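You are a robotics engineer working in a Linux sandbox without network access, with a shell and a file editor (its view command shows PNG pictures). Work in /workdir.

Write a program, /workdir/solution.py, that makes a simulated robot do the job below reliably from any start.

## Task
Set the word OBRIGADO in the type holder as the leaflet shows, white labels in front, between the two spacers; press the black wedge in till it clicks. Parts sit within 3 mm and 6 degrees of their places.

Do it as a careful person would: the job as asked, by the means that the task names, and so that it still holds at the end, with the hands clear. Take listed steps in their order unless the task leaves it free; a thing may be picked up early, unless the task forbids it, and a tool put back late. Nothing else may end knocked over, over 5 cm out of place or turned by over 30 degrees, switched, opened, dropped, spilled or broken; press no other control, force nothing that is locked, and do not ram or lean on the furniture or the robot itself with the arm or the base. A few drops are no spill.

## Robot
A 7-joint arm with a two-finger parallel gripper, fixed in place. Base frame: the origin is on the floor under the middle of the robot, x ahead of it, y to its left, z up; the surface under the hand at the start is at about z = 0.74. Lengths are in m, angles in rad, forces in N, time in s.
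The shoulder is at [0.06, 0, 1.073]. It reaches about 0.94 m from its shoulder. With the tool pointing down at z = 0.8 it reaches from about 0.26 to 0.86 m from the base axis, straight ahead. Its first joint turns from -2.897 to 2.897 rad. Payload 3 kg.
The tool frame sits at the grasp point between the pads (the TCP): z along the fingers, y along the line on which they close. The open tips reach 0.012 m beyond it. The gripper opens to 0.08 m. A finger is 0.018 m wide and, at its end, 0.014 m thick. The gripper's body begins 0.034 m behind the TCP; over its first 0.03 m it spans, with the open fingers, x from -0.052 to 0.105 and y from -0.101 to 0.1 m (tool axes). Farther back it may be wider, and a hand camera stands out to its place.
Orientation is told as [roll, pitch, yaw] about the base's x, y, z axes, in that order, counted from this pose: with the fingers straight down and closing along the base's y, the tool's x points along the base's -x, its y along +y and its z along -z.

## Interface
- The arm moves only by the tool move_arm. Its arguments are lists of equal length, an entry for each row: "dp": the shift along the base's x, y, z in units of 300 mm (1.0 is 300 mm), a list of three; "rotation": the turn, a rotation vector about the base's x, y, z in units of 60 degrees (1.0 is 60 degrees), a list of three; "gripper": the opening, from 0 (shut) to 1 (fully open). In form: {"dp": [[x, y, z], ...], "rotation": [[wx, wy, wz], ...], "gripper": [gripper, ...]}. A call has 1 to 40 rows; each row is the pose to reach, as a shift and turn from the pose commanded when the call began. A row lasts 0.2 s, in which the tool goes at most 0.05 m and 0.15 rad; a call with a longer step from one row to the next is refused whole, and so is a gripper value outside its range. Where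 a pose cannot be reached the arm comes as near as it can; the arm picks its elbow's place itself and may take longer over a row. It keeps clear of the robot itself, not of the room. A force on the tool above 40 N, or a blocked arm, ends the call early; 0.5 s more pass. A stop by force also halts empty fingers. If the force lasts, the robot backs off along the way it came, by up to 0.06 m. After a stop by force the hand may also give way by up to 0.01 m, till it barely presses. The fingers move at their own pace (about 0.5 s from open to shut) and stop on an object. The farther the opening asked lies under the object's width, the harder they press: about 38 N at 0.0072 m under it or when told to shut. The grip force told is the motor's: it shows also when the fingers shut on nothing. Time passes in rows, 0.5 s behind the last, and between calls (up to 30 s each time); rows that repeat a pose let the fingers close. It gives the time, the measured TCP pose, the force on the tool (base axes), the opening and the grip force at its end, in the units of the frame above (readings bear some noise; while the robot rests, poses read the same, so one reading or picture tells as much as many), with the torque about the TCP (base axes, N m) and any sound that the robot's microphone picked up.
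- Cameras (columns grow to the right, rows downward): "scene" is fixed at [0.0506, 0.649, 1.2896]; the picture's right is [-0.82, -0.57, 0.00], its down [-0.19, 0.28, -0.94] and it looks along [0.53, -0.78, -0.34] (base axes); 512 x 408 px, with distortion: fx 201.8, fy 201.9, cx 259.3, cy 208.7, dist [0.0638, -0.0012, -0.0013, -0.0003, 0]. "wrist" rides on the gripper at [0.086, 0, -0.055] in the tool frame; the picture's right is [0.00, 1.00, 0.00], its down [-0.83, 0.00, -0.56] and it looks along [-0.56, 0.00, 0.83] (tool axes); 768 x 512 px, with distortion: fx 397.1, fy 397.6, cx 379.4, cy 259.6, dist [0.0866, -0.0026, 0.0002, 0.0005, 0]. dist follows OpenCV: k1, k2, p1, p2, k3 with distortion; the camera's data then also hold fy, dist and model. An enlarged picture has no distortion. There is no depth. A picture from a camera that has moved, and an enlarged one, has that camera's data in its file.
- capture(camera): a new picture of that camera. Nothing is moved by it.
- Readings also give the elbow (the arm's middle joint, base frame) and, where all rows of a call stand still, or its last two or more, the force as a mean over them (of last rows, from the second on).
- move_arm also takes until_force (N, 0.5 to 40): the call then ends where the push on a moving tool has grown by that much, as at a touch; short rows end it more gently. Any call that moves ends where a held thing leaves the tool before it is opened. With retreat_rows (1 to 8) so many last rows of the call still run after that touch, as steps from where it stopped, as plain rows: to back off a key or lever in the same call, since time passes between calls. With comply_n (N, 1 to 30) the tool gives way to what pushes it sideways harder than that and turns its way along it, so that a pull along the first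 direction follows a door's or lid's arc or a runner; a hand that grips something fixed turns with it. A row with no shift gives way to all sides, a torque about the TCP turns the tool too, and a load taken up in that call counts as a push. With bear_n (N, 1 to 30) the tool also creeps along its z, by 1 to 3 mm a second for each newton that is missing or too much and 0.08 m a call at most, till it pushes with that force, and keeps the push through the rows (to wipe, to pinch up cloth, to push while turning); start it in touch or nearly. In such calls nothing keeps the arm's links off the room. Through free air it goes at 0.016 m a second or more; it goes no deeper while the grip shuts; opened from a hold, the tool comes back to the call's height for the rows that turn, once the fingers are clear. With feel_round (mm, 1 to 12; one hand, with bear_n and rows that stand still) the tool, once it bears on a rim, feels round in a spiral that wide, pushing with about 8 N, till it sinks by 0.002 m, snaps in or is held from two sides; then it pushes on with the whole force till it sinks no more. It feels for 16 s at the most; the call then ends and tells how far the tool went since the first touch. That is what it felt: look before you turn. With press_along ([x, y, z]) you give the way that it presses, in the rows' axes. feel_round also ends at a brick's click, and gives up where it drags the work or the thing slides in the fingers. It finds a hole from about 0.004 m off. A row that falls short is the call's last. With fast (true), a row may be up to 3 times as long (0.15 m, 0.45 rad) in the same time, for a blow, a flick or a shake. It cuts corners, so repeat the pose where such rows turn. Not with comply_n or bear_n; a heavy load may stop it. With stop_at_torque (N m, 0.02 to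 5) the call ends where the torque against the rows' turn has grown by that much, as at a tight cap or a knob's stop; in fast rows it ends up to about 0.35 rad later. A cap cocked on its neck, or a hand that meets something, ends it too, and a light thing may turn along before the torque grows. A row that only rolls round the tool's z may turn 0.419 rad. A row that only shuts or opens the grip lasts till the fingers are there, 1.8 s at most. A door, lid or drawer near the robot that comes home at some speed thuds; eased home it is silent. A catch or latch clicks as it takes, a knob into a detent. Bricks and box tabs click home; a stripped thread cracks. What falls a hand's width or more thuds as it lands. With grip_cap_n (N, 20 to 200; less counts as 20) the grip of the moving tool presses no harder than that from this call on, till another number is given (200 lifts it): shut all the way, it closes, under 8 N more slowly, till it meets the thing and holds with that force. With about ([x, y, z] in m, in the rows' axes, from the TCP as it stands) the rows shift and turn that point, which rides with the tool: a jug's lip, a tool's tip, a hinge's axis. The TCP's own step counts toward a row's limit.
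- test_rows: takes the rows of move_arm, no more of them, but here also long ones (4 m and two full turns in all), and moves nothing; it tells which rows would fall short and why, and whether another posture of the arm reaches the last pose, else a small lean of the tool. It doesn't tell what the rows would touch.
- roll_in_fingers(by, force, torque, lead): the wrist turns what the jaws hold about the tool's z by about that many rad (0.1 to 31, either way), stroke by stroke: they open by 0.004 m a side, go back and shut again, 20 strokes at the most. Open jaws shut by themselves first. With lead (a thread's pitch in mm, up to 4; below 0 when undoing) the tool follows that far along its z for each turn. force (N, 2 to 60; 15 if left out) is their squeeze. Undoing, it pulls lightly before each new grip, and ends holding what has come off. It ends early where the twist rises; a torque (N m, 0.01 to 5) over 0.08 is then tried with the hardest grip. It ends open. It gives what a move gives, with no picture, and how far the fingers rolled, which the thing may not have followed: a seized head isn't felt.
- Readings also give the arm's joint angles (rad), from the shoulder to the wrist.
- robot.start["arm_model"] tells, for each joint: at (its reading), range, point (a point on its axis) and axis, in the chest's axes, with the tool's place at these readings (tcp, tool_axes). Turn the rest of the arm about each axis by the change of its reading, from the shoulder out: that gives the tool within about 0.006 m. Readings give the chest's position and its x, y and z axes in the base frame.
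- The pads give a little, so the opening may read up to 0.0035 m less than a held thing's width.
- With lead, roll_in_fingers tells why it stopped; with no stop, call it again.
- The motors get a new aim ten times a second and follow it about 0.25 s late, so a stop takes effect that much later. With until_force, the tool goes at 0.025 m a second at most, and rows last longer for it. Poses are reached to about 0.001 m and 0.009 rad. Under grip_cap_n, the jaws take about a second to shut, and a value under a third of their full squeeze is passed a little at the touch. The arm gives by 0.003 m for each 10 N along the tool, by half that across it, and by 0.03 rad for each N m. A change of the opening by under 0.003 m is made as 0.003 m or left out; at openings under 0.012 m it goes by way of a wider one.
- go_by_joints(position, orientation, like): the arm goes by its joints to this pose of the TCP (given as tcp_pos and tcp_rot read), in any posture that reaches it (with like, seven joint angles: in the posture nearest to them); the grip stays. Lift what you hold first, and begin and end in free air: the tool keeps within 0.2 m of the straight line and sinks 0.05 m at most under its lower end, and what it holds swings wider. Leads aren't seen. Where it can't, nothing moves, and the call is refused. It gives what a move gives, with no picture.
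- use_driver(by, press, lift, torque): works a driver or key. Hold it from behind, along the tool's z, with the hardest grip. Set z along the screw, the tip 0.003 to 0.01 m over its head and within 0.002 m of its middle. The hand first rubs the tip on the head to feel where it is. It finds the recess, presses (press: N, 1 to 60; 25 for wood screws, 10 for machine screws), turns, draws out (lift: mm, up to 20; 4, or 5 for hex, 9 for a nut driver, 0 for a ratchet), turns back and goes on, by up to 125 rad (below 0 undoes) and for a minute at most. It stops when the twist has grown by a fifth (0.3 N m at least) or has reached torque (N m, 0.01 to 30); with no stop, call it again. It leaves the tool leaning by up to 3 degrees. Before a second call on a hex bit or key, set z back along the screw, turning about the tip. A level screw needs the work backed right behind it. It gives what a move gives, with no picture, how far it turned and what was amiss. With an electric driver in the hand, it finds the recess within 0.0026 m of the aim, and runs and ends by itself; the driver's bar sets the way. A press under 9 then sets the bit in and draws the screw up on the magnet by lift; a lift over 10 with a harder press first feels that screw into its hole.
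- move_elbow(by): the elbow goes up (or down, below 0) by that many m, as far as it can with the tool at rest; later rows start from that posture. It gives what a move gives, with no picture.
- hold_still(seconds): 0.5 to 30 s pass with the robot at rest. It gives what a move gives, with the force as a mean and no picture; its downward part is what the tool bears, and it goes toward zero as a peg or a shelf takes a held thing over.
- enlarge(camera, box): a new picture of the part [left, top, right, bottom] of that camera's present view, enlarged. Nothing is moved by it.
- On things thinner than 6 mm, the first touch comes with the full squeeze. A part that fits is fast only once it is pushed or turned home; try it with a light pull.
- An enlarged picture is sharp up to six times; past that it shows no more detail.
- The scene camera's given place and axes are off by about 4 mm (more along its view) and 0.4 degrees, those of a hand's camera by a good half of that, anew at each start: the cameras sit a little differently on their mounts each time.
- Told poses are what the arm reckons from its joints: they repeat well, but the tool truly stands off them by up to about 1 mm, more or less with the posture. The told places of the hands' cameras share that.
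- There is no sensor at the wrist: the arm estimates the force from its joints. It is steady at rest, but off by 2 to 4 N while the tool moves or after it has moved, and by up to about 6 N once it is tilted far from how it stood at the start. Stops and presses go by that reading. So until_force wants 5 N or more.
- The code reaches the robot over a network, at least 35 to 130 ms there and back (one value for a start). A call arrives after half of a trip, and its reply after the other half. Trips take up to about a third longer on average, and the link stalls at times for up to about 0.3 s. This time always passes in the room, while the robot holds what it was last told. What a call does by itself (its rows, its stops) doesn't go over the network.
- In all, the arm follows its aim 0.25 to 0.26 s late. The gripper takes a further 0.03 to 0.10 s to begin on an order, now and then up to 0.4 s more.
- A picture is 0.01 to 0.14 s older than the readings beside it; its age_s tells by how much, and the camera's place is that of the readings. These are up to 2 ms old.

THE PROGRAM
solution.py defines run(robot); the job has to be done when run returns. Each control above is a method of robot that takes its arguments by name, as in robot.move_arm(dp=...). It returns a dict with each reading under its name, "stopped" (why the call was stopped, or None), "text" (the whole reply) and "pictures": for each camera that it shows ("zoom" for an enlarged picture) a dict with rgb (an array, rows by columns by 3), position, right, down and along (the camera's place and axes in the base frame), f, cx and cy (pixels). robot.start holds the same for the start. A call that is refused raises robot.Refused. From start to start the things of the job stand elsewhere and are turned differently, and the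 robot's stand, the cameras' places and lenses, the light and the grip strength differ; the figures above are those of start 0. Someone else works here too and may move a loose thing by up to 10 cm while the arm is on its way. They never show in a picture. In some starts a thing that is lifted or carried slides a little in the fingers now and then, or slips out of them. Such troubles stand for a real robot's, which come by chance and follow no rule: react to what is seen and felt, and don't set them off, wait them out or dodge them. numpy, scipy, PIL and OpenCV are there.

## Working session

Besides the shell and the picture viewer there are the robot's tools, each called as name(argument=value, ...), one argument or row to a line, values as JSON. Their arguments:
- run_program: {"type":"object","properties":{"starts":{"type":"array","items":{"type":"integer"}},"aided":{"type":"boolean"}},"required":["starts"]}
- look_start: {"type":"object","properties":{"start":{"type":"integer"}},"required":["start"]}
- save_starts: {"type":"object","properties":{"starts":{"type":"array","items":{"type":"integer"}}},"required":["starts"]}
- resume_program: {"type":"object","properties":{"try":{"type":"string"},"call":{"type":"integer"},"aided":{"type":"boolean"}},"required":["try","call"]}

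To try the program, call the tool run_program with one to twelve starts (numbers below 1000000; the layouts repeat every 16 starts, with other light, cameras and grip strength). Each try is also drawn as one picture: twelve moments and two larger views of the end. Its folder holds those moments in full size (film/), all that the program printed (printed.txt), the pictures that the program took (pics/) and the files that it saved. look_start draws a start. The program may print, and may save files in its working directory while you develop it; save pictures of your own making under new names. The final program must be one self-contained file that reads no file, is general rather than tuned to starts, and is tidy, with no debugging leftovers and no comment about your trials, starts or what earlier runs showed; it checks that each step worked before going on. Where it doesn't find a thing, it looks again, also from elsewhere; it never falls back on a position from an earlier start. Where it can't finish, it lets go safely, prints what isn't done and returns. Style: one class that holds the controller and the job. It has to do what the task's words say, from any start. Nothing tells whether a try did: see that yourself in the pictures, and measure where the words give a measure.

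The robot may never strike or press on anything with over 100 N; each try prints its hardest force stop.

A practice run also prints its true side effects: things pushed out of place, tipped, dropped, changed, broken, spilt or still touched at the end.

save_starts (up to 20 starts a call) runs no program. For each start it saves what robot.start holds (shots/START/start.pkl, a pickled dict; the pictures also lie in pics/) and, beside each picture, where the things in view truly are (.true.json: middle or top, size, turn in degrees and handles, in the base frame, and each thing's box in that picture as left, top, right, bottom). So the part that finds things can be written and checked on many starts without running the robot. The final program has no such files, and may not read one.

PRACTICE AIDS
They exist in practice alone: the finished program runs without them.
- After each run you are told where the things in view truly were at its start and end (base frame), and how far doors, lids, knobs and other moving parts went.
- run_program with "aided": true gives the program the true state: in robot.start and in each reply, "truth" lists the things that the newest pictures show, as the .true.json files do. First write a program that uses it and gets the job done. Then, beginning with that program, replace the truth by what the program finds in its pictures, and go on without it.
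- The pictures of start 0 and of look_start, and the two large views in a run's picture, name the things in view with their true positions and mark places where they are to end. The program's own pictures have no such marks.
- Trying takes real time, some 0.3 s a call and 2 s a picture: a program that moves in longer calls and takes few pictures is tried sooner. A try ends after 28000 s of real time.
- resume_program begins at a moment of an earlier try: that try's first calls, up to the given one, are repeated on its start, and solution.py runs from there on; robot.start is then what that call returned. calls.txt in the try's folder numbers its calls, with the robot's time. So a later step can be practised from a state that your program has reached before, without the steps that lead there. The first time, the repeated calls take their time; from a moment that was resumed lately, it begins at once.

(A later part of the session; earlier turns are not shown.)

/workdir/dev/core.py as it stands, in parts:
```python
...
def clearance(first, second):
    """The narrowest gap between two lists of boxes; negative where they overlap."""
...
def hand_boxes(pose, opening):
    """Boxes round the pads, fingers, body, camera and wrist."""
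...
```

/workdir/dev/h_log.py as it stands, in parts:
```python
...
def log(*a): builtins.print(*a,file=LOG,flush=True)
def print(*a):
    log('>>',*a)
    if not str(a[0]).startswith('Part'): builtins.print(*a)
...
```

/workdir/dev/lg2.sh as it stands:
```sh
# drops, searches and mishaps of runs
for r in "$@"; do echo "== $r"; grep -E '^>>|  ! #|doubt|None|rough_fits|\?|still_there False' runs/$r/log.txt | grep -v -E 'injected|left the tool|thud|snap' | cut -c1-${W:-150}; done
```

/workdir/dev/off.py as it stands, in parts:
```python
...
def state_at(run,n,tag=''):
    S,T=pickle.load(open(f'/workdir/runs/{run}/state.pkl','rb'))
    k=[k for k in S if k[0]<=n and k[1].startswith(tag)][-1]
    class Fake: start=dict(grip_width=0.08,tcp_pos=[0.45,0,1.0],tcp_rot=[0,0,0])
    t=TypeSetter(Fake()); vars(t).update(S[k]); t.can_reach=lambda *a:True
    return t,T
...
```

run_program(
  starts=[100,101,102,103,104,105,106,107],
  aided=true,
)

```text
start 100: the program ran to its end; ended at 609 s after 369 calls; force stops 1, the hardest at 40 N; side effects: none; picture: runs/033_start100/film.png
truly, at the start (base frame, m): type spacer middle [0.561, 0.208, 0.749], turned -124.0 degrees; letter o type middle [0.766, -0.189, 0.76], turned -79.0 degrees; letter b type middle [0.804, 0.186, 0.76], turned -82.0 degrees; letter r type middle [0.711, -0.2, 0.76], turned -79.0 degrees; letter i type middle [0.756, 0.13, 0.76], turned -82.0 degrees; letter g type middle [0.749, 0.178, 0.76], turned -82.0 degrees; letter a type middle [0.798, 0.234, 0.76], turned -82.0 degrees; letter d type middle [0.811, 0.137, 0.76], turned -82.0 degrees; letter o type middle [0.776, -0.237, 0.76], turned -79.0 degrees; type spacer middle [0.562, 0.129, 0.749], turned -109.0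 degrees; type wedge middle [0.541, -0.069, 0.748], turned -109.0 degrees; clear lock plate middle [0.643, 0.415, 0.748], turned -90.0 degrees; letter e type middle [0.742, 0.227, 0.76], turned -82.0 degrees
truly, at the end (base frame, m): type spacer middle [0.643, -0.063, 0.774], turned -90.0 degrees; letter o type middle [0.643, 0.064, 0.776], turned -90.0 degrees; letter b type middle [0.643, 0.048, 0.776], turned -90.0 degrees; letter r type middle [0.643, 0.033, 0.776], turned -90.0 degrees; letter i type middle [0.643, 0.02, 0.776], turned -90.0 degrees; letter g type middle [0.643, 0.006, 0.776], turned -90.0 degrees; letter a type middle [0.643, -0.012, 0.776], turned -90.0 degrees; letter d type middle [0.643, -0.03, 0.776], turned -90.0 degrees; letter o type middle [0.643, -0.047, 0.776], turned -90.0 degrees; type spacer middle [0.643, 0.08, 0.774], turned -90.0 degrees; type wedge middle [0.643, -0.079, 0.78], turned -89.0 degrees; letter p type middle [0.701, -0.152, 0.76], turned -79.0 degrees; letter l type middle [0.756, -0.141, 0.76], turned -79.0 degrees; light type rack middle [0.777, 0.182, 0.745], turned -82.0 degrees; dark type rack middle [0.739, -0.195, 0.745], turned -79.0 degrees; letter e type middle [0.742, 0.227, 0.76], turned -82.0 degrees
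The word is set and the wedge is in.

start 101: the program ran to its end; ended at 610 s after 362 calls; force stops 1, the hardest at 40 N; side effects: none; picture: runs/033_start101/film.png
truly, at the start (base frame, m): type spacer middle [0.473, 0.235, 0.749], turned -89.0 degrees; letter o type middle [0.752, -0.117, 0.76], turned -70.0 degrees; letter b type middle [0.747, 0.184, 0.76], turned -82.0 degrees; letter r type middle [0.699, -0.136, 0.76], turned -70.0 degrees; letter i type middle [0.699, 0.128, 0.76], turned -82.0 degrees; letter g type middle [0.692, 0.176, 0.76], turned -82.0 degrees; letter a type middle [0.741, 0.233, 0.76], turned -82.0 degrees; letter d type middle [0.754, 0.136, 0.76], turned -82.0 degrees; letter o type middle [0.769, -0.163, 0.76], turned -70.0 degrees; type spacer middle [0.498, 0.117, 0.749], turned 98.0 degrees; type wedge middle [0.611, -0.171, 0.748], turned 140.0 degrees
truly, at the end (base frame, m): type spacer middle [0.593, -0.013, 0.774], turned -90.0 degrees; letter o type middle [0.593, 0.114, 0.776], turned -90.0 degrees; letter b type middle [0.593, 0.098, 0.776], turned -90.0 degrees; letter r type middle [0.593, 0.083, 0.776], turned -90.0 degrees; letter i type middle [0.593, 0.07, 0.776], turned -90.0 degrees; letter g type middle [0.593, 0.056, 0.776], turned -90.0 degrees; letter a type middle [0.593, 0.038, 0.776], turned -90.0 degrees; letter d type middle [0.593, 0.02, 0.776], turned -90.0 degrees; letter o type middle [0.593, 0.004, 0.776], turned -90.0 degrees; type spacer middle [0.593, 0.13, 0.774], turned 90.0 degrees; type wedge middle [0.593, -0.029, 0.78], turned -90.0 degrees; letter p type middle [0.682, -0.091, 0.76], turned -70.0 degrees; letter e type middle [0.684, 0.225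, 0.76], turned -82.0 degrees; letter l type middle [0.734, -0.071, 0.76], turned -70.0 degrees; light type rack middle [0.718, 0.18, 0.745], turned -82.0 degrees; dark type rack middle [0.724, -0.127, 0.745], turned -70.0 degrees
The word is set and the wedge is in.

start 102: the program ran to its end; ended at 857 s after 497 calls; force stops 0; side effects: none; picture: runs/033_start102/film.png
truly, at the start (base frame, m): type spacer middle [0.435, 0.177, 0.749], turned -62.0 degrees; letter o type middle [0.711, -0.027, 0.76], turned -111.0 degrees; letter b type middle [0.761, 0.228, 0.76], turned -77.0 degrees; letter r type middle [0.658, -0.006, 0.76], turned -111.0 degrees; letter i type middle [0.717, 0.167, 0.76], turned -77.0 degrees; letter g type middle [0.706, 0.215, 0.76], turned -77.0 degrees; letter a type middle [0.749, 0.276, 0.76], turned -77.0 degrees; letter d type middle [0.772, 0.18, 0.76], turned -77.0 degrees; letter o type middle [0.693, -0.072, 0.76], turned -111.0 degrees; type spacer middle [0.524, 0.218, 0.749], turned -108.0 degrees; type wedge middle [0.487, 0.143, 0.748], turned -163.0 degrees; clear lock plate middle [0.593, 0.515, 0.748], turned -90.0 degrees
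truly, at the end (base frame, m): type spacer middle [0.593, 0.038, 0.773], turned -90.0 degrees; letter o type middle [0.593, 0.054, 0.776], turned -90.0 degrees; letter b type middle [0.593, 0.148, 0.776], turned -90.0 degrees; letter r type middle [0.593, 0.133, 0.776], turned -90.0 degrees; letter i type middle [0.593, 0.12, 0.776], turned -90.0 degrees; letter g type middle [0.593, 0.106, 0.776], turned -90.0 degrees; letter a type middle [0.593, 0.088, 0.776], turned -90.0 degrees; letter d type middle [0.593, 0.071, 0.776], turned -90.0 degrees; letter o type middle [0.593, 0.164, 0.776], turned -90.0 degrees; type spacer middle [0.593, 0.18, 0.774], turned -90.0 degrees; type wedge middle [0.593, 0.021, 0.78], turned -90.0 degrees; letter p type middle [0.676, 0.039, 0.76], turned -112.0 degrees; letter u type middle [0.64, -0.052, 0.76], turned -112.0 degrees; letter l type middle [0.728, 0.019, 0.76], turned -112.0 degrees; dark type rack middle [0.684, -0.016, 0.745], turned -112.0 degrees; letter e type middle [0.695, 0.263, 0.76], turned -77.0 degrees
The word is set and the wedge is in.

start 103: the program ran to its end; ended at 708 s after 430 calls; force stops 0; side effects: none; picture: runs/033_start103/film.png
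truly, at the start (base frame, m): type spacer middle [0.518, 0.263, 0.749], turned -107.0 degrees; letter o type middle [0.822, 0.014, 0.76], turned -84.0 degrees; letter b type middle [0.802, 0.288, 0.76], turned -79.0 degrees; letter r type middle [0.766, 0.008, 0.76], turned -84.0 degrees; letter i type middle [0.756, 0.23, 0.76], turned -79.0 degrees; letter g type middle [0.747, 0.278, 0.76], turned -79.0 degrees; letter a type middle [0.793, 0.336, 0.76], turned -79.0 degrees; letter d type middle [0.811, 0.24, 0.76], turned -79.0 degrees; letter o type middle [0.827, -0.035, 0.76], turned -84.0 degrees; type spacer middle [0.574, 0.279, 0.749], turned 45.0 degrees; type wedge middle [0.56, 0.059, 0.748], turned 58.0 degrees; letter p type middle [0.761, 0.057, 0.76], turned -84.0 degrees; letter u type middle [0.771, -0.041, 0.76], turned -84.0 degrees; dark type rack middle [0.794, 0.011, 0.745], turned -84.0 degrees
truly, at the end (base frame, m): type spacer middle [0.643, 0.038, 0.774], turned -90.0 degrees; letter o type middle [0.643, 0.053, 0.776], turned -90.0 degrees; letter b type middle [0.643, 0.148, 0.776], turned -90.0 degrees; letter r type middle [0.643, 0.133, 0.776], turned -90.0 degrees; letter i type middle [0.643, 0.12, 0.776], turned -90.0 degrees; letter g type middle [0.643, 0.106, 0.776], turned -90.0 degrees; letter a type middle [0.643, 0.088, 0.776], turned -90.0 degrees; letter d type middle [0.643, 0.07, 0.776], turned -90.0 degrees; letter o type middle [0.643, 0.164, 0.776], turned -90.0 degrees; type spacer middle [0.643, 0.18, 0.774], turned 90.0 degrees; type wedge middle [0.643, 0.021, 0.78], turned -90.0 degrees; letter p type middle [0.761, 0.057, 0.76], turned -84.0 degrees; letter l type middle [0.817, 0.062, 0.76], turned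 -84.0 degrees; letter u type middle [0.771, -0.041, 0.76], turned -84.0 degrees; dark type rack middle [0.794, 0.011, 0.745], turned -84.0 degrees; letter e type middle [0.737, 0.326, 0.76], turned -79.0 degrees
The word is set and the wedge is in.

start 104: the program ran to its end; ended at 666 s after 396 calls; force stops 0; side effects: none; picture: runs/033_start104/film.png
truly, at the start (base frame, m): type spacer middle [0.677, 0.122, 0.749], turned -126.0 degrees; letter o type middle [0.733, -0.117, 0.76], turned -55.0 degrees; letter b type middle [0.759, 0.241, 0.76], turned -87.0 degrees; letter r type middle [0.687, -0.15, 0.76], turned -55.0 degrees; letter i type middle [0.705, 0.189, 0.76], turned -87.0 degrees; letter g type middle [0.703, 0.238, 0.76], turned -87.0 degrees; letter a type middle [0.757, 0.29, 0.76], turned -87.0 degrees; letter d type middle [0.761, 0.192, 0.76], turned -87.0 degrees; letter o type middle [0.761, -0.157, 0.76], turned -55.0 degrees; type spacer middle [0.532, 0.263, 0.749], turned -57.0 degrees; type wedge middle [0.564, 0.186, 0.748], turned 48.0 degrees; letter p type middle [0.659, -0.11, 0.76], turned -55.0 degrees; letter l type middle [0.704, -0.077, 0.76], turned -55.0 degrees; dark type rack middle [0.71, -0.134, 0.745], turned -55.0 degrees; letter u type middle [0.715, -0.19, 0.76], turned -55.0 degrees; light type rack middle [0.731, 0.239, 0.745], turned -87.0 degrees
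truly, at the end (base frame, m): type spacer middle [0.593, -0.012, 0.774], turned -90.0 degrees; letter o type middle [0.593, 0.004, 0.776], turned -90.0 degrees; letter b type middle [0.593, 0.098, 0.776], turned -90.0 degrees; letter r type middle [0.593, 0.083, 0.776], turned -90.0 degrees; letter i type middle [0.593, 0.07, 0.776], turned -90.0 degrees; letter g type middle [0.593, 0.056, 0.776], turned -90.0 degrees; letter a type middle [0.593, 0.038, 0.776], turned -90.0 degrees; letter d type middle [0.593, 0.021, 0.776], turned -90.0 degrees; letter o type middle [0.593, 0.114, 0.776], turned -90.0 degrees; type spacer middle [0.593, 0.13, 0.774], turned -90.0 degrees; type wedge middle [0.593, -0.029, 0.78], turned -91.0 degrees; letter p type middle [0.659, -0.11, 0.76], turned -55.0 degrees; letter l type middle [0.704, -0.078, 0.76], turned -55.0 degrees; dark type rack middle [0.71, -0.134, 0.745], turned -55.0 degrees; light type rack middle [0.731, 0.239, 0.745], turned -87.0 degrees; letter e type middle [0.7, 0.287, 0.76], turned -87.0 degrees
The word is set and the wedge is in.

start 105: the program ran to its end; ended at 699 s after 410 calls; force stops 0; side effects: none; picture: runs/033_start105/film.png
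truly, at the start (base frame, m): type spacer middle [0.542, 0.204, 0.749], turned -84.0 degrees; letter o type middle [0.742, -0.095, 0.76], turned -77.0 degrees; letter b type middle [0.78, 0.261, 0.76], turned -76.0 degrees; letter r type middle [0.688, -0.108, 0.76], turned -77.0 degrees; letter i type middle [0.737, 0.199, 0.76], turned -76.0 degrees; letter g type middle [0.725, 0.247, 0.76], turned -76.0 degrees; letter a type middle [0.768, 0.308, 0.76], turned -76.0 degrees; letter d type middle [0.792, 0.213, 0.76], turned -76.0 degrees; letter o type middle [0.753, -0.143, 0.76], turned -77.0 degrees; type wedge middle [0.502, 0.161, 0.748], turned 134.0 degrees; letter p type middle [0.676, -0.06, 0.76], turned -77.0 degrees; letter u type middle [0.699, -0.156, 0.76], turned -77.0 degrees; dark type rack middle [0.715, -0.102, 0.745], turned -77.0 degrees; letter l type middle [0.731, -0.047, 0.76], turned -77.0 degrees
truly, at the end (base frame, m): type spacer middle [0.643, 0.038, 0.774], turned -90.0 degrees; letter o type middle [0.643, 0.164, 0.776], turned -90.0 degrees; letter b type middle [0.643, 0.148, 0.776], turned -90.0 degrees; letter r type middle [0.643, 0.133, 0.776], turned -90.0 degrees; letter i type middle [0.643, 0.12, 0.776], turned -90.0 degrees; letter g type middle [0.643, 0.106, 0.776], turned -90.0 degrees; letter a type middle [0.643, 0.088, 0.776], turned -90.0 degrees; letter d type middle [0.643, 0.071, 0.776], turned -90.0 degrees; letter o type middle [0.643, 0.054, 0.776], turned -90.0 degrees; type spacer middle [0.643, 0.18, 0.774], turned 90.0 degrees; type wedge middle [0.643, 0.021, 0.78], turned 90.0 degrees; letter p type middle [0.676, -0.06, 0.76], turned -77.0 degrees; letter l type middle [0.731, -0.047,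 0.76], turned -77.0 degrees; letter e type middle [0.713, 0.294, 0.76], turned -76.0 degrees; light type rack middle [0.752, 0.254, 0.745], turned -76.0 degrees; dark type rack middle [0.715, -0.102, 0.745], turned -77.0 degrees
The word is set and the wedge is in.

start 106: the program ran to its end; ended at 744 s after 439 calls; force stops 1, the hardest at 40 N; side effects: none; picture: runs/033_start106/film.png
truly, at the start (base frame, m): type spacer middle [0.439, 0.224, 0.749], turned -89.0 degrees; letter o type middle [0.786, -0.056, 0.76], turned -92.0 degrees; letter b type middle [0.769, 0.276, 0.76], turned -105.0 degrees; letter r type middle [0.73, -0.054, 0.76], turned -92.0 degrees; letter i type middle [0.702, 0.243, 0.76], turned -105.0 degrees; letter g type middle [0.715, 0.291, 0.76], turned -105.0 degrees; letter a type middle [0.782, 0.323, 0.76], turned -105.0 degrees; letter d type middle [0.756, 0.229, 0.76], turned -105.0 degrees; letter o type middle [0.784, -0.105, 0.76], turned -92.0 degrees; type spacer middle [0.612, 0.337, 0.749], turned -109.0 degrees; type wedge middle [0.635, -0.059, 0.748], turned -148.0 degrees; letter e type middle [0.727, 0.338, 0.76], turned -105.0 degrees; light type rack middle [0.742, 0.283, 0.745], turned -105.0 degrees; clear lock plate middle [0.593, 0.515, 0.748], turned -90.0 degrees; spacer sleeve middle [0.709, 0.475, 0.76], turned -90.0 degrees; letter p type middle [0.731, -0.005, 0.76], turned -92.0 degrees
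truly, at the end (base frame, m): type spacer middle [0.593, 0.038, 0.774], turned -90.0 degrees; letter o type middle [0.593, 0.164, 0.776], turned -90.0 degrees; letter b type middle [0.593, 0.148, 0.776], turned -90.0 degrees; letter r type middle [0.593, 0.133, 0.776], turned -90.0 degrees; letter i type middle [0.593, 0.12, 0.776], turned -90.0 degrees; letter g type middle [0.593, 0.106, 0.776], turned -90.0 degrees; letter a type middle [0.593, 0.088, 0.776], turned -90.0 degrees; letter d type middle [0.593, 0.07, 0.776], turned -90.0 degrees; letter o type middle [0.593, 0.053, 0.776], turned -90.0 degrees; type spacer middle [0.593, 0.18, 0.774], turned -90.0 degrees; type wedge middle [0.593, 0.021, 0.78], turned -91.0 degrees; letter p type middle [0.731, -0.005, 0.76], turned -92.0 degrees; letter l type middle [0.787, -0.007, 0.76], turned -92.0 degrees; light type rack middle [0.742, 0.283, 0.745], turned -105.0 degrees; dark type rack middle [0.758, -0.055, 0.745], turned -92.0 degrees; letter u type middle [0.728, -0.103, 0.76], turned -92.0 degrees
The word is set and the wedge is in.

start 107: the program ran to its end; ended at 686 s after 405 calls; force stops 1, the hardest at 40 N; side effects: none; picture: runs/033_start107/film.png
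truly, at the start (base frame, m): type spacer middle [0.528, 0.381, 0.749], turned -128.0 degrees; letter o type middle [0.672, -0.043, 0.76], turned -69.0 degrees; letter b type middle [0.735, 0.267, 0.76], turned -94.0 degrees; letter r type middle [0.62, -0.063, 0.76], turned -69.0 degrees; letter i type middle [0.675, 0.222, 0.76], turned -94.0 degrees; letter g type middle [0.679, 0.271, 0.76], turned -94.0 degrees; letter a type middle [0.739, 0.316, 0.76], turned -94.0 degrees; letter d type middle [0.731, 0.218, 0.76], turned -94.0 degrees; letter o type middle [0.69, -0.089, 0.76], turned -69.0 degrees; type spacer middle [0.565, 0.315, 0.749], turned 145.0 degrees; type wedge middle [0.741, 0.145, 0.748], turned 63.0 degrees; letter p type middle [0.602, -0.018, 0.76], turned -69.0 degrees; letter e type middle [0.683, 0.32, 0.76], turned -94.0 degrees; letter l type middle [0.654, 0.002, 0.76], turned -69.0 degrees; light type rack middle [0.707, 0.269, 0.745], turned -94.0 degrees; dark type rack middle [0.646, -0.053, 0.745], turned -69.0 degrees
truly, at the end (base frame, m): type spacer middle [0.593, 0.23, 0.774], turned -90.0 degrees; letter o type middle [0.593, 0.214, 0.776], turned -90.0 degrees; letter b type middle [0.593, 0.198, 0.776], turned -90.0 degrees; letter r type middle [0.593, 0.183, 0.776], turned -90.0 degrees; letter i type middle [0.593, 0.17, 0.776], turned -90.0 degrees; letter g type middle [0.593, 0.156, 0.776], turned -90.0 degrees; letter a type middle [0.593, 0.138, 0.776], turned -90.0 degrees; letter d type middle [0.593, 0.12, 0.776], turned -90.0 degrees; letter o type middle [0.593, 0.103, 0.776], turned -90.0 degrees; type spacer middle [0.593, 0.088, 0.774], turned 90.0 degrees; type wedge middle [0.593, 0.071, 0.78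], turned -90.0 degrees; letter l type middle [0.654, 0.002, 0.76], turned -69.0 degrees; letter p type middle [0.601, -0.018, 0.76], turned -69.0 degrees; light type rack middle [0.705, 0.269, 0.745], turned -95.0 degrees; letter e type middle [0.682, 0.32, 0.76], turned -95.0 degrees; dark type rack middle [0.645, -0.054, 0.745], turned -69.0 degrees
The word is set and the wedge is in.
```

```bash
cd /workdir && cp dev/core.py dev/core_ok5.py; sh dev/lg2.sh $(cd runs; ls -d 033*) | grep -v -E 'rough_fits|The word'; python - <<'E'
import re,glob,numpy as np
Q=[];S=[];R=[];G=[]
for f in sorted(glob.glob('runs/033*/log.txt')):
    t=open(f).read()
    Q=[float(x) for x in re.findall(r'inspect \w+ .* q (\S+) v',t)]
    S=[float(x) for x in re.findall(r'still_there True q (\S+)',t)]
    R=[float(x) for l in t.split('\n') if 'check_row' in l for x in re.findall(r':(\S+?)\[',l)]
    print(f[5:17],'inspect',min(Q),'still',min(S),'row',min(R),re.findall(r'push (\d+) clicked (\w+) z (\S+) F \[.*, (\S+)\]',t), len(re.findall('feel_round',t)))
E
```

```text
== 033_start100
   ! #100 stopped in row 15: the force on the tool passed its limit at [] None [0.6423, 0.0405, 0.7873] [0.0, -0.007, 1.578] [0.1, -2.0, -1.3] 0.0195
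#275 still_there False q -0.24 [-3.  -3.2  0. ]
>> Part 11: it is no longer where it was seen.
== 033_start101
   ! #78 stopped in row 10: the force on the tool passed its limit at [] None [0.5912, 0.1088, 0.7953] [0.009, -0.007, 1.567] [0.1, -1.3, 0.2] 0.0193
   ? straighten [-0.6  0.3  0.7  2.4 -0.3  0.6  0.4] [-0.  -0.2  0.1  2.4  0.   0.9 -0. ]
   ? straighten [-1.3  0.4  1.2  2.7  0.5  0.5 -2.2] [-0.  -0.2  0.1  2.4  0.   0.9 -0. ]
== 033_start102
#290 still_there False q -0.26 [-3.2  2.5  0. ]
>> Part 11: it is no longer where it was seen.
>> Part 11: it slipped out of the fingers.
>> Part 11: it slipped out of the fingers.
   ? straighten [-1.1  0.5  1.2  2.6  0.4  0.4 -2.1] [ 0.2 -0.2  0.   2.4  0.   0.9  0. ]
== 033_start103
#37 inspect (spacer) None best q -0.03 near [0.6148 0.435  0.7655] v3 | clear lock plate d [-43.6 -71.   -0.3] yaw -90.0 tilt 0
#48 inspect (spacer) None best q -0.07 near [0.6148 0.435  0.7655] v3 | clear lock plate d [-38.7 -70.8   6.1] yaw -90.0 tilt 0
   ? #211 would fall short: row 8 (row 8: the arm is stretched; short by 0.013 m and 0.0 rad; no clear posture reaches the last pose from here; it doe
   ? #212 would fall short: row 7, 8 (row 7: the arm is stretched; short by 0.013 m and 0.0 rad; another posture of the arm reaches the last pose)
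   ? #213 would fall short: row 8 (row 8: the arm is stretched; short by 0.013 m and 0.0 rad; another posture of the arm reaches the last pose)
   ? #214 would fall short: row 7, 8 (row 7: the arm is stretched; short by 0.013 m and 0.0 rad; another posture of the arm reaches the last pose)
   ? #215 would fall short: row 7, 8 (row 7: the arm is stretched; short by 0.013 m and 0.0 rad; another posture of the arm reaches the last pose)
== 033_start104
#38 inspect (spacer) None best q -0.07 near [0.5909 0.3916 0.7653] v3 | clear lock plate d [  2.7 -72.4   6.4] yaw -90.0 tilt 0
#45 inspect (spacer) None best q -0.06 near [0.5909 0.3916 0.7653] v3 | clear lock plate d [ -9.1 -68.9  -5.2] yaw -90.0 tilt 0
   ? straighten [ 1.   0.3 -0.7  2.3  0.3  0.6  0. ] [-0.  -0.2  0.1  2.4  0.   0.9 -0. ]
>> Part 11: the hand met something on its way down.
   ? straighten [-1.5  0.7  1.2  2.7 -0.3  0.4 -1.7] [-0.  -0.2  0.1  2.4  0.   0.9 -0. ]
== 033_start105
   ? straighten [-0.6  0.3  0.7  2.5 -0.5  0.4 -2.8] [ 0.1 -0.1  0.1  2.2  0.   0.9  0. ]
>> Part 11: it slipped out of the fingers.
>> Part 11: it slipped out of the fingers.
== 033_start106
>> Part 4: it slipped out of the fingers.
   ! #332 stopped in row 2: the force on the tool passed its limit at  [] None [0.5935, 0.0496, 0.7877] [0.011, 0.011, 1.574] [-1.7, 1.0, 2.2] 0.0195
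   ? straighten [ 1.   0.3 -0.8  2.3  0.4  0.6 -0. ] [ 0.2 -0.2  0.   2.4  0.   0.9  0. ]
== 033_start107
#41 inspect (spacer) None best q -0.04 near [0.584  0.4871 0.7635] v3 | clear lock plate d [-19.9 -73.4  14.7] yaw -90.0 tilt 0
   ? straighten [-0.4  0.2  0.7  2.6 -0.4  0.4 -2.8] [ 0.3 -0.2  0.   2.4  0.   0.9  0. ]
   ! #240 stopped in row 2: the force on the tool passed its limit at  [] None [0.5925, 0.131, 0.7871] [-0.005, 0.007, 1.574] [0.2, -0.2, -0.2] 0.0193
>> Part 11: it slipped out of the fingers.
   ? straighten [-0.9  0.4  1.1  2.6  0.5  0.5 -2.2] [ 0.3 -0.2  0.   2.4  0.   0.9  0. ]
033_start100 inspect 0.14 still 0.2 row 0.14 [('14', 'False', '0.7961', '15.9'), ('35', 'True', '0.8085', '16.3')] 2
033_start101 inspect 0.13 still 0.2 row 0.12 [('14', 'False', '0.7965', '15.5'), ('35', 'True', '0.8085', '15.6')] 4
033_start102 inspect 0.18 still 0.2 row 0.14 [('14', 'False', '0.7976', '15.1'), ('35', 'True', '0.8086', '23.6')] 2
033_start103 inspect 0.14 still 0.2 row 0.13 [('14', 'False', '0.7972', '14.3'), ('35', 'True', '0.8091', '20.1')] 0
033_start104 inspect 0.14 still 0.19 row 0.12 [('14', 'False', '0.7973', '15.4'), ('35', 'True', '0.8084', '17.4')] 1
033_start105 inspect 0.16 still 0.22 row 0.13 [('14', 'True', '0.7947', '14.0')] 3
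033_start106 inspect 0.14 still 0.19 row 0.12 [('14', 'False', '0.7963', '15.0'), ('35', 'True', '0.8084', '17.7')] 3
033_start107 inspect 0.14 still 0.17 row 0.12 [('14', 'False', '0.7963', '14.7'), ('35', 'True', '0.8082', '19.3')] 4
```

View /workdir/runs/033_start106/film.png

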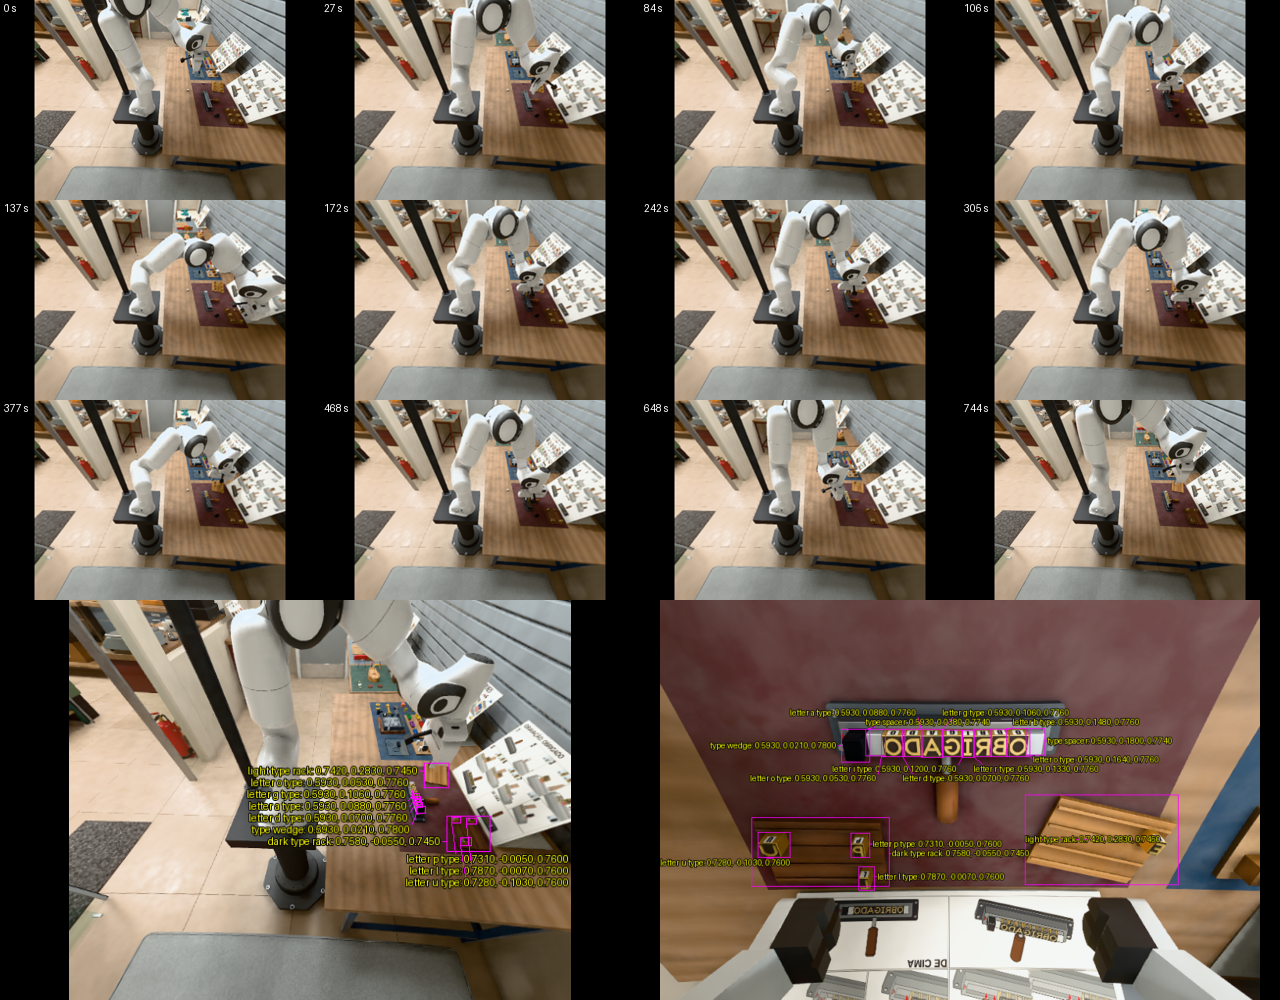

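```bash
cd /workdir && for r in 102 105 107; do echo == $r; grep -B5 -A0 'Part 11: it slipped' runs/033_start$r/log.txt | grep -v -E 'still_there|straighten' | cut -c1-190; done; echo == 104; grep -B4 -A8 'hand met' runs/033_start104/log.txt | cut -c1-190; grep -h 'slipped' runs/0[23]*/log.txt | sort | uniq -c
```

```text
== 102
#345 inspect wedge [0.4483 0.1225 0.7572] yaw 102 up [0. 0. 1.] q 0.24 v2 | type wedge d [0.3 0.5 1.2] yaw -77.0 tilt 0
#346 plan [0.449 0.12  0.772 0.    0.    1.783] play 0.014 span+0.000 goal 0
#351 pick w 0.0194 of 0.0200
   ! #353 stopped in row 9: the held thing left the tool; the commande [] None [0.5928, 0.0205, 0.8298] [0.003, -0.004, 1.566] [-0.4, 1.6, -0.8] 0.0
>> Part 11: it slipped out of the fingers.
--
#391 inspect wedge [0.4524 0.1021 0.751 ] yaw 13 up [ 0. -1.  0.] q 0.23 v2 | type wedge d [0.4 1.1 1. ] yaw 13.0 tilt 90
#392 plan [ 0.449  0.115  0.758 -0.     0.873  1.795] play 0.014 span+0.000 goal [ 0.449  0.115  0.771  0.    -0.611  1.795]
#397 pick w 0.0154 of 0.0160
   ! #399 stopped in row 14: the held thing left the tool; the command [] None [0.4493, 0.115, 0.8157] [0.009, -0.607, 1.787] [0.6, 1.3, -1.0] 0.0
>> Part 11: it slipped out of the fingers.
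== 105
#294 inspect wedge [0.502  0.1616 0.7482] yaw -46 up [ 1. -0.  0.] q 0.16 v2 | type wedge d [0.  0.6 0.2] yaw 134.0 tilt 90
#295 plan [0.502 0.162 0.756 0.    0.    2.33 ] play 0.014 span+0.000 goal [ 0.503  0.101  0.756  0.     0.    -1.373]
#300 pick w 0.0194 of 0.0200
   ! #303 stopped in row 5: the held thing left the tool; the commande [] None [0.5026, 0.1187, 0.8137] [0.0, 0.002, -0.293] [1.0, 0.4, 0.2] 0.0
>> Part 11: it slipped out of the fingers.
--
#324 inspect wedge [0.5095 0.1405 0.748 ] yaw 94 up [1. 0. 0.] q 0.24 v2 | type wedge d [0.5 0.5 0. ] yaw -86.0 tilt 90
#325 plan [ 0.509  0.153  0.757 -0.     0.873  1.642] play 0.014 span+0.000 goal [ 0.509  0.153  0.771  0.    -0.611  1.642]
#330 pick w 0.0196 of 0.0200
   ! #331 stopped in row 5: the held thing left the tool; the commande [] None [0.5089, 0.153, 0.8151] [0.004, 0.869, 1.642] [2.1, 0.8, -0.8] 0.0
>> Part 11: it slipped out of the fingers.
== 107
#319 inspect wedge [0.7401 0.1444 0.7485] yaw -117 up [1. 0. 0.] q 0.15 v2 | type wedge d [-0.9 -0.6  0.5] yaw 63.0 tilt 90
#320 plan [0.74  0.144 0.756 0.    0.    2.673] play 0.014 span+0.000 goal [0.452 0.15  0.756 0.    0.    0.32 ]
#325 pick w 0.0313 of 0.0320
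   ! #328 stopped in row 10: the held thing left the tool; the command [] None [0.4509, 0.1503, 0.8147] [-0.004, -0.002, 0.325] [3.0, 0.9, 1.1] 0.0
>> Part 11: it slipped out of the fingers.
== 104
#298 check_row s:0.21[-0.  -0.5] min A:0.15[-0.1 -0.9]
#302 inspect wedge [0.563  0.186  0.7489] yaw -132 up [-1. -0. -0.] q 0.14 v2 | type wedge d [-1.  -0.   0.9] yaw 48.0 tilt 90
#303 plan [0.563 0.186 0.757 0.    0.    0.833] play 0.014 span+0.000 goal [ 0.452  0.05   0.756  0.     0.    -1.461]
#305 still_there True q 0.26 [0. 0. 0.]
>> Part 11: the hand met something on its way down.
#321 survey rack:0.28 rack:0.12 PLEU missing []
#325 inspect wedge [0.5633 0.186  0.7488] yaw -132 up [ 1.  0. -0.] q 0.14 v2 | type wedge d [-0.7  0.   0.8] yaw 48.0 tilt 90
#326 plan [0.563 0.186 0.757 0.    0.    2.404] play 0.014 span+0.000 goal [0.452 0.05  0.756 0.    0.    0.11 ]
#328 still_there True q 0.20 [ 0.2 -0.1  0. ]
#331 pick w 0.0312 of 0.0320
#338 put_down wedge [0.4521 0.05   0.7489] yaw 97 up [ 1.  0. -0.] q 0.00
#342 inspect wedge [0.4508 0.0503 0.7486] yaw 97 up [ 1. -0. -0.] q 0.25 v2 | type wedge d [-0.2  0.3  0.6] yaw -83.0 tilt 90
#343 plan [0.449 0.063 0.757 0.    0.873 1.684] play 0.014 span+0.000 goal [ 0.449  0.063  0.771  0.    -0.611  1.684]
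      1 >> Part 10: it slipped out of the fingers.
      6 >> Part 11: it slipped out of the fingers.
      1 >> Part 1: it slipped out of the fingers.
      3 >> Part 2: it slipped out of the fingers.
      3 >> Part 4: it slipped out of the fingers.
      1 >> Part 5: it slipped out of the fingers.
      2 >> Part 6: it slipped out of the fingers.
      2 >> Part 8: it slipped out of the fingers.
      3 >> Part 9: it slipped out of the fingers.
```

```bash
cd /workdir && python - <<'E'
import sys; sys.path.insert(0,'dev')
from off import *
J=np.load('runs/033_start104/joints.npy'); print(J[(J[:,0]>302)&(J[:,0]<313)][:,:14])
t,T=state_at('033_start104',303,'plan')
part=[p for p in t.things if p.name=='wedge'][0]
g=J[(J[:,0]>305)&(J[:,0]<310)]
p=g[g[:,3].argmin(),1:7]
for k,h in enumerate(hand_boxes(p,0.034)):
    print(k,sorted((round(1000*clearance([h],[o]),1),str(o.name)) for o in t.fixtures+t.row+t.things)[:3])
for n in T:
    if 303<=n<=312: print(n,[(q['name'],np.round(q['centre'],3).tolist(),q['tilt']) for q in T[n] if 'wedge' in q['name'] or 'type spacer' in q['name']])
E
grep -h -c 'hand met' runs/0[23]*/log.txt | paste -sd+ | bc; grep -l 'hand met' runs/0[23]*/log.txt
```

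```text
[[304.       0.5629   0.1862   0.8072   0.007   -0.003    0.836   -0.379    0.574    0.681    2.218   -0.677    0.565   -0.019 ]
 [306.       0.5629   0.1865   0.807    0.007   -0.002    0.836   -0.379    0.576    0.681    2.218   -0.677    0.565   -0.019 ]
 [307.       0.5635   0.1859   0.7626   0.007   -0.002    0.836   -0.295    0.672    0.576    2.178   -0.766    0.503    0.04  ]
 [308.       0.5634   0.186    0.7624   0.004   -0.002    0.834   -0.291    0.672    0.572    2.178   -0.768    0.501    0.045 ]
 [309.       0.563    0.1858   0.8306   0.004   -0.003    0.834   -0.405    0.513    0.719    2.236   -0.607    0.592   -0.065 ]
 [310.       0.4765   0.2507   0.958   -0.002    0.298    0.005   -0.361    0.166    0.874    2.206    0.021    1.091    0.506 ]
 [312.       0.477    0.0503   0.9578  -0.002    0.298    0.005   -0.555   -0.068    0.661    2.403    0.077    1.091    0.049 ]]
0 [(np.float64(6.7), 'wedge'), (np.float64(10.3), 'None'), (np.float64(38.5), 'None')]
1 [(np.float64(2.4), 'None'), (np.float64(7.2), 'wedge'), (np.float64(10.1), 'None')]
2 [(np.float64(13.6), 'wedge'), (np.float64(30.3), 'None'), (np.float64(43.5), 'None')]
3 [(np.float64(3.1), 'None'), (np.float64(10.7), 'spacer'), (np.float64(15.4), 'wedge')]
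4 [(np.float64(8.4), 'O'), (np.float64(12.0), 'B'), (np.float64(12.8), 'spacer')]
5 [(np.float64(34.4), 'B'), (np.float64(34.4), 'G'), (np.float64(34.4), 'I')]
6 [(np.float64(41.3), 'None'), (np.float64(49.0), 'spacer'), (np.float64(56.5), 'wedge')]
7 [(np.float64(44.2), 'None'), (np.float64(51.3), 'spacer'), (np.float64(51.7), 'O')]
8 [(np.float64(54.3), 'None'), (np.float64(61.8), 'O'), (np.float64(61.8), 'R')]
9 [(np.float64(84.3), 'A'), (np.float64(84.3), 'B'), (np.float64(84.3), 'D')]
303 [('type spacer', [0.593, -0.012, 0.774], 0), ('type spacer', [0.593, 0.13, 0.774], 0), ('type wedge', [0.564, 0.186, 0.748], 90)]
304 [('type spacer', [0.593, -0.012, 0.774], 0), ('type spacer', [0.593, 0.13, 0.774], 0), ('type wedge', [0.564, 0.186, 0.748], 90)]
305 [('type spacer', [0.593, -0.012, 0.774], 0), ('type spacer', [0.593, 0.13, 0.774], 0), ('type wedge', [0.564, 0.186, 0.748], 90)]
306 [('type spacer', [0.593, -0.012, 0.774], 0), ('type spacer', [0.593, 0.13, 0.774], 0), ('type wedge', [0.564, 0.186, 0.748], 90)]
307 [('type spacer', [0.593, -0.012, 0.774], 0), ('type spacer', [0.593, 0.13, 0.774], 0), ('type wedge', [0.564, 0.186, 0.748], 90)]
308 [('type spacer', [0.593, -0.012, 0.774], 0), ('type spacer', [0.593, 0.13, 0.774], 0), ('type wedge', [0.564, 0.186, 0.748], 90)]
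309 [('type spacer', [0.593, -0.012, 0.774], 0), ('type spacer', [0.593, 0.13, 0.774], 0), ('type wedge', [0.564, 0.186, 0.748], 90)]
310 [('type spacer', [0.593, -0.012, 0.774], 0), ('type spacer', [0.593, 0.13, 0.774], 0), ('type wedge', [0.564, 0.186, 0.748], 90)]
311 [('type spacer', [0.593, -0.012, 0.774], 0), ('type spacer', [0.593, 0.13, 0.774], 0), ('type wedge', [0.564, 0.186, 0.748], 90)]
312 [('type spacer', [0.593, -0.012, 0.774], 0), ('type spacer', [0.593, 0.13, 0.774], 0), ('type wedge', [0.564, 0.186, 0.748], 90)]
runs/020_start2/log.txt
runs/025_start8/log.txt
runs/027_start10/log.txt
runs/033_start104/log.txtbash: bc: command not found
```

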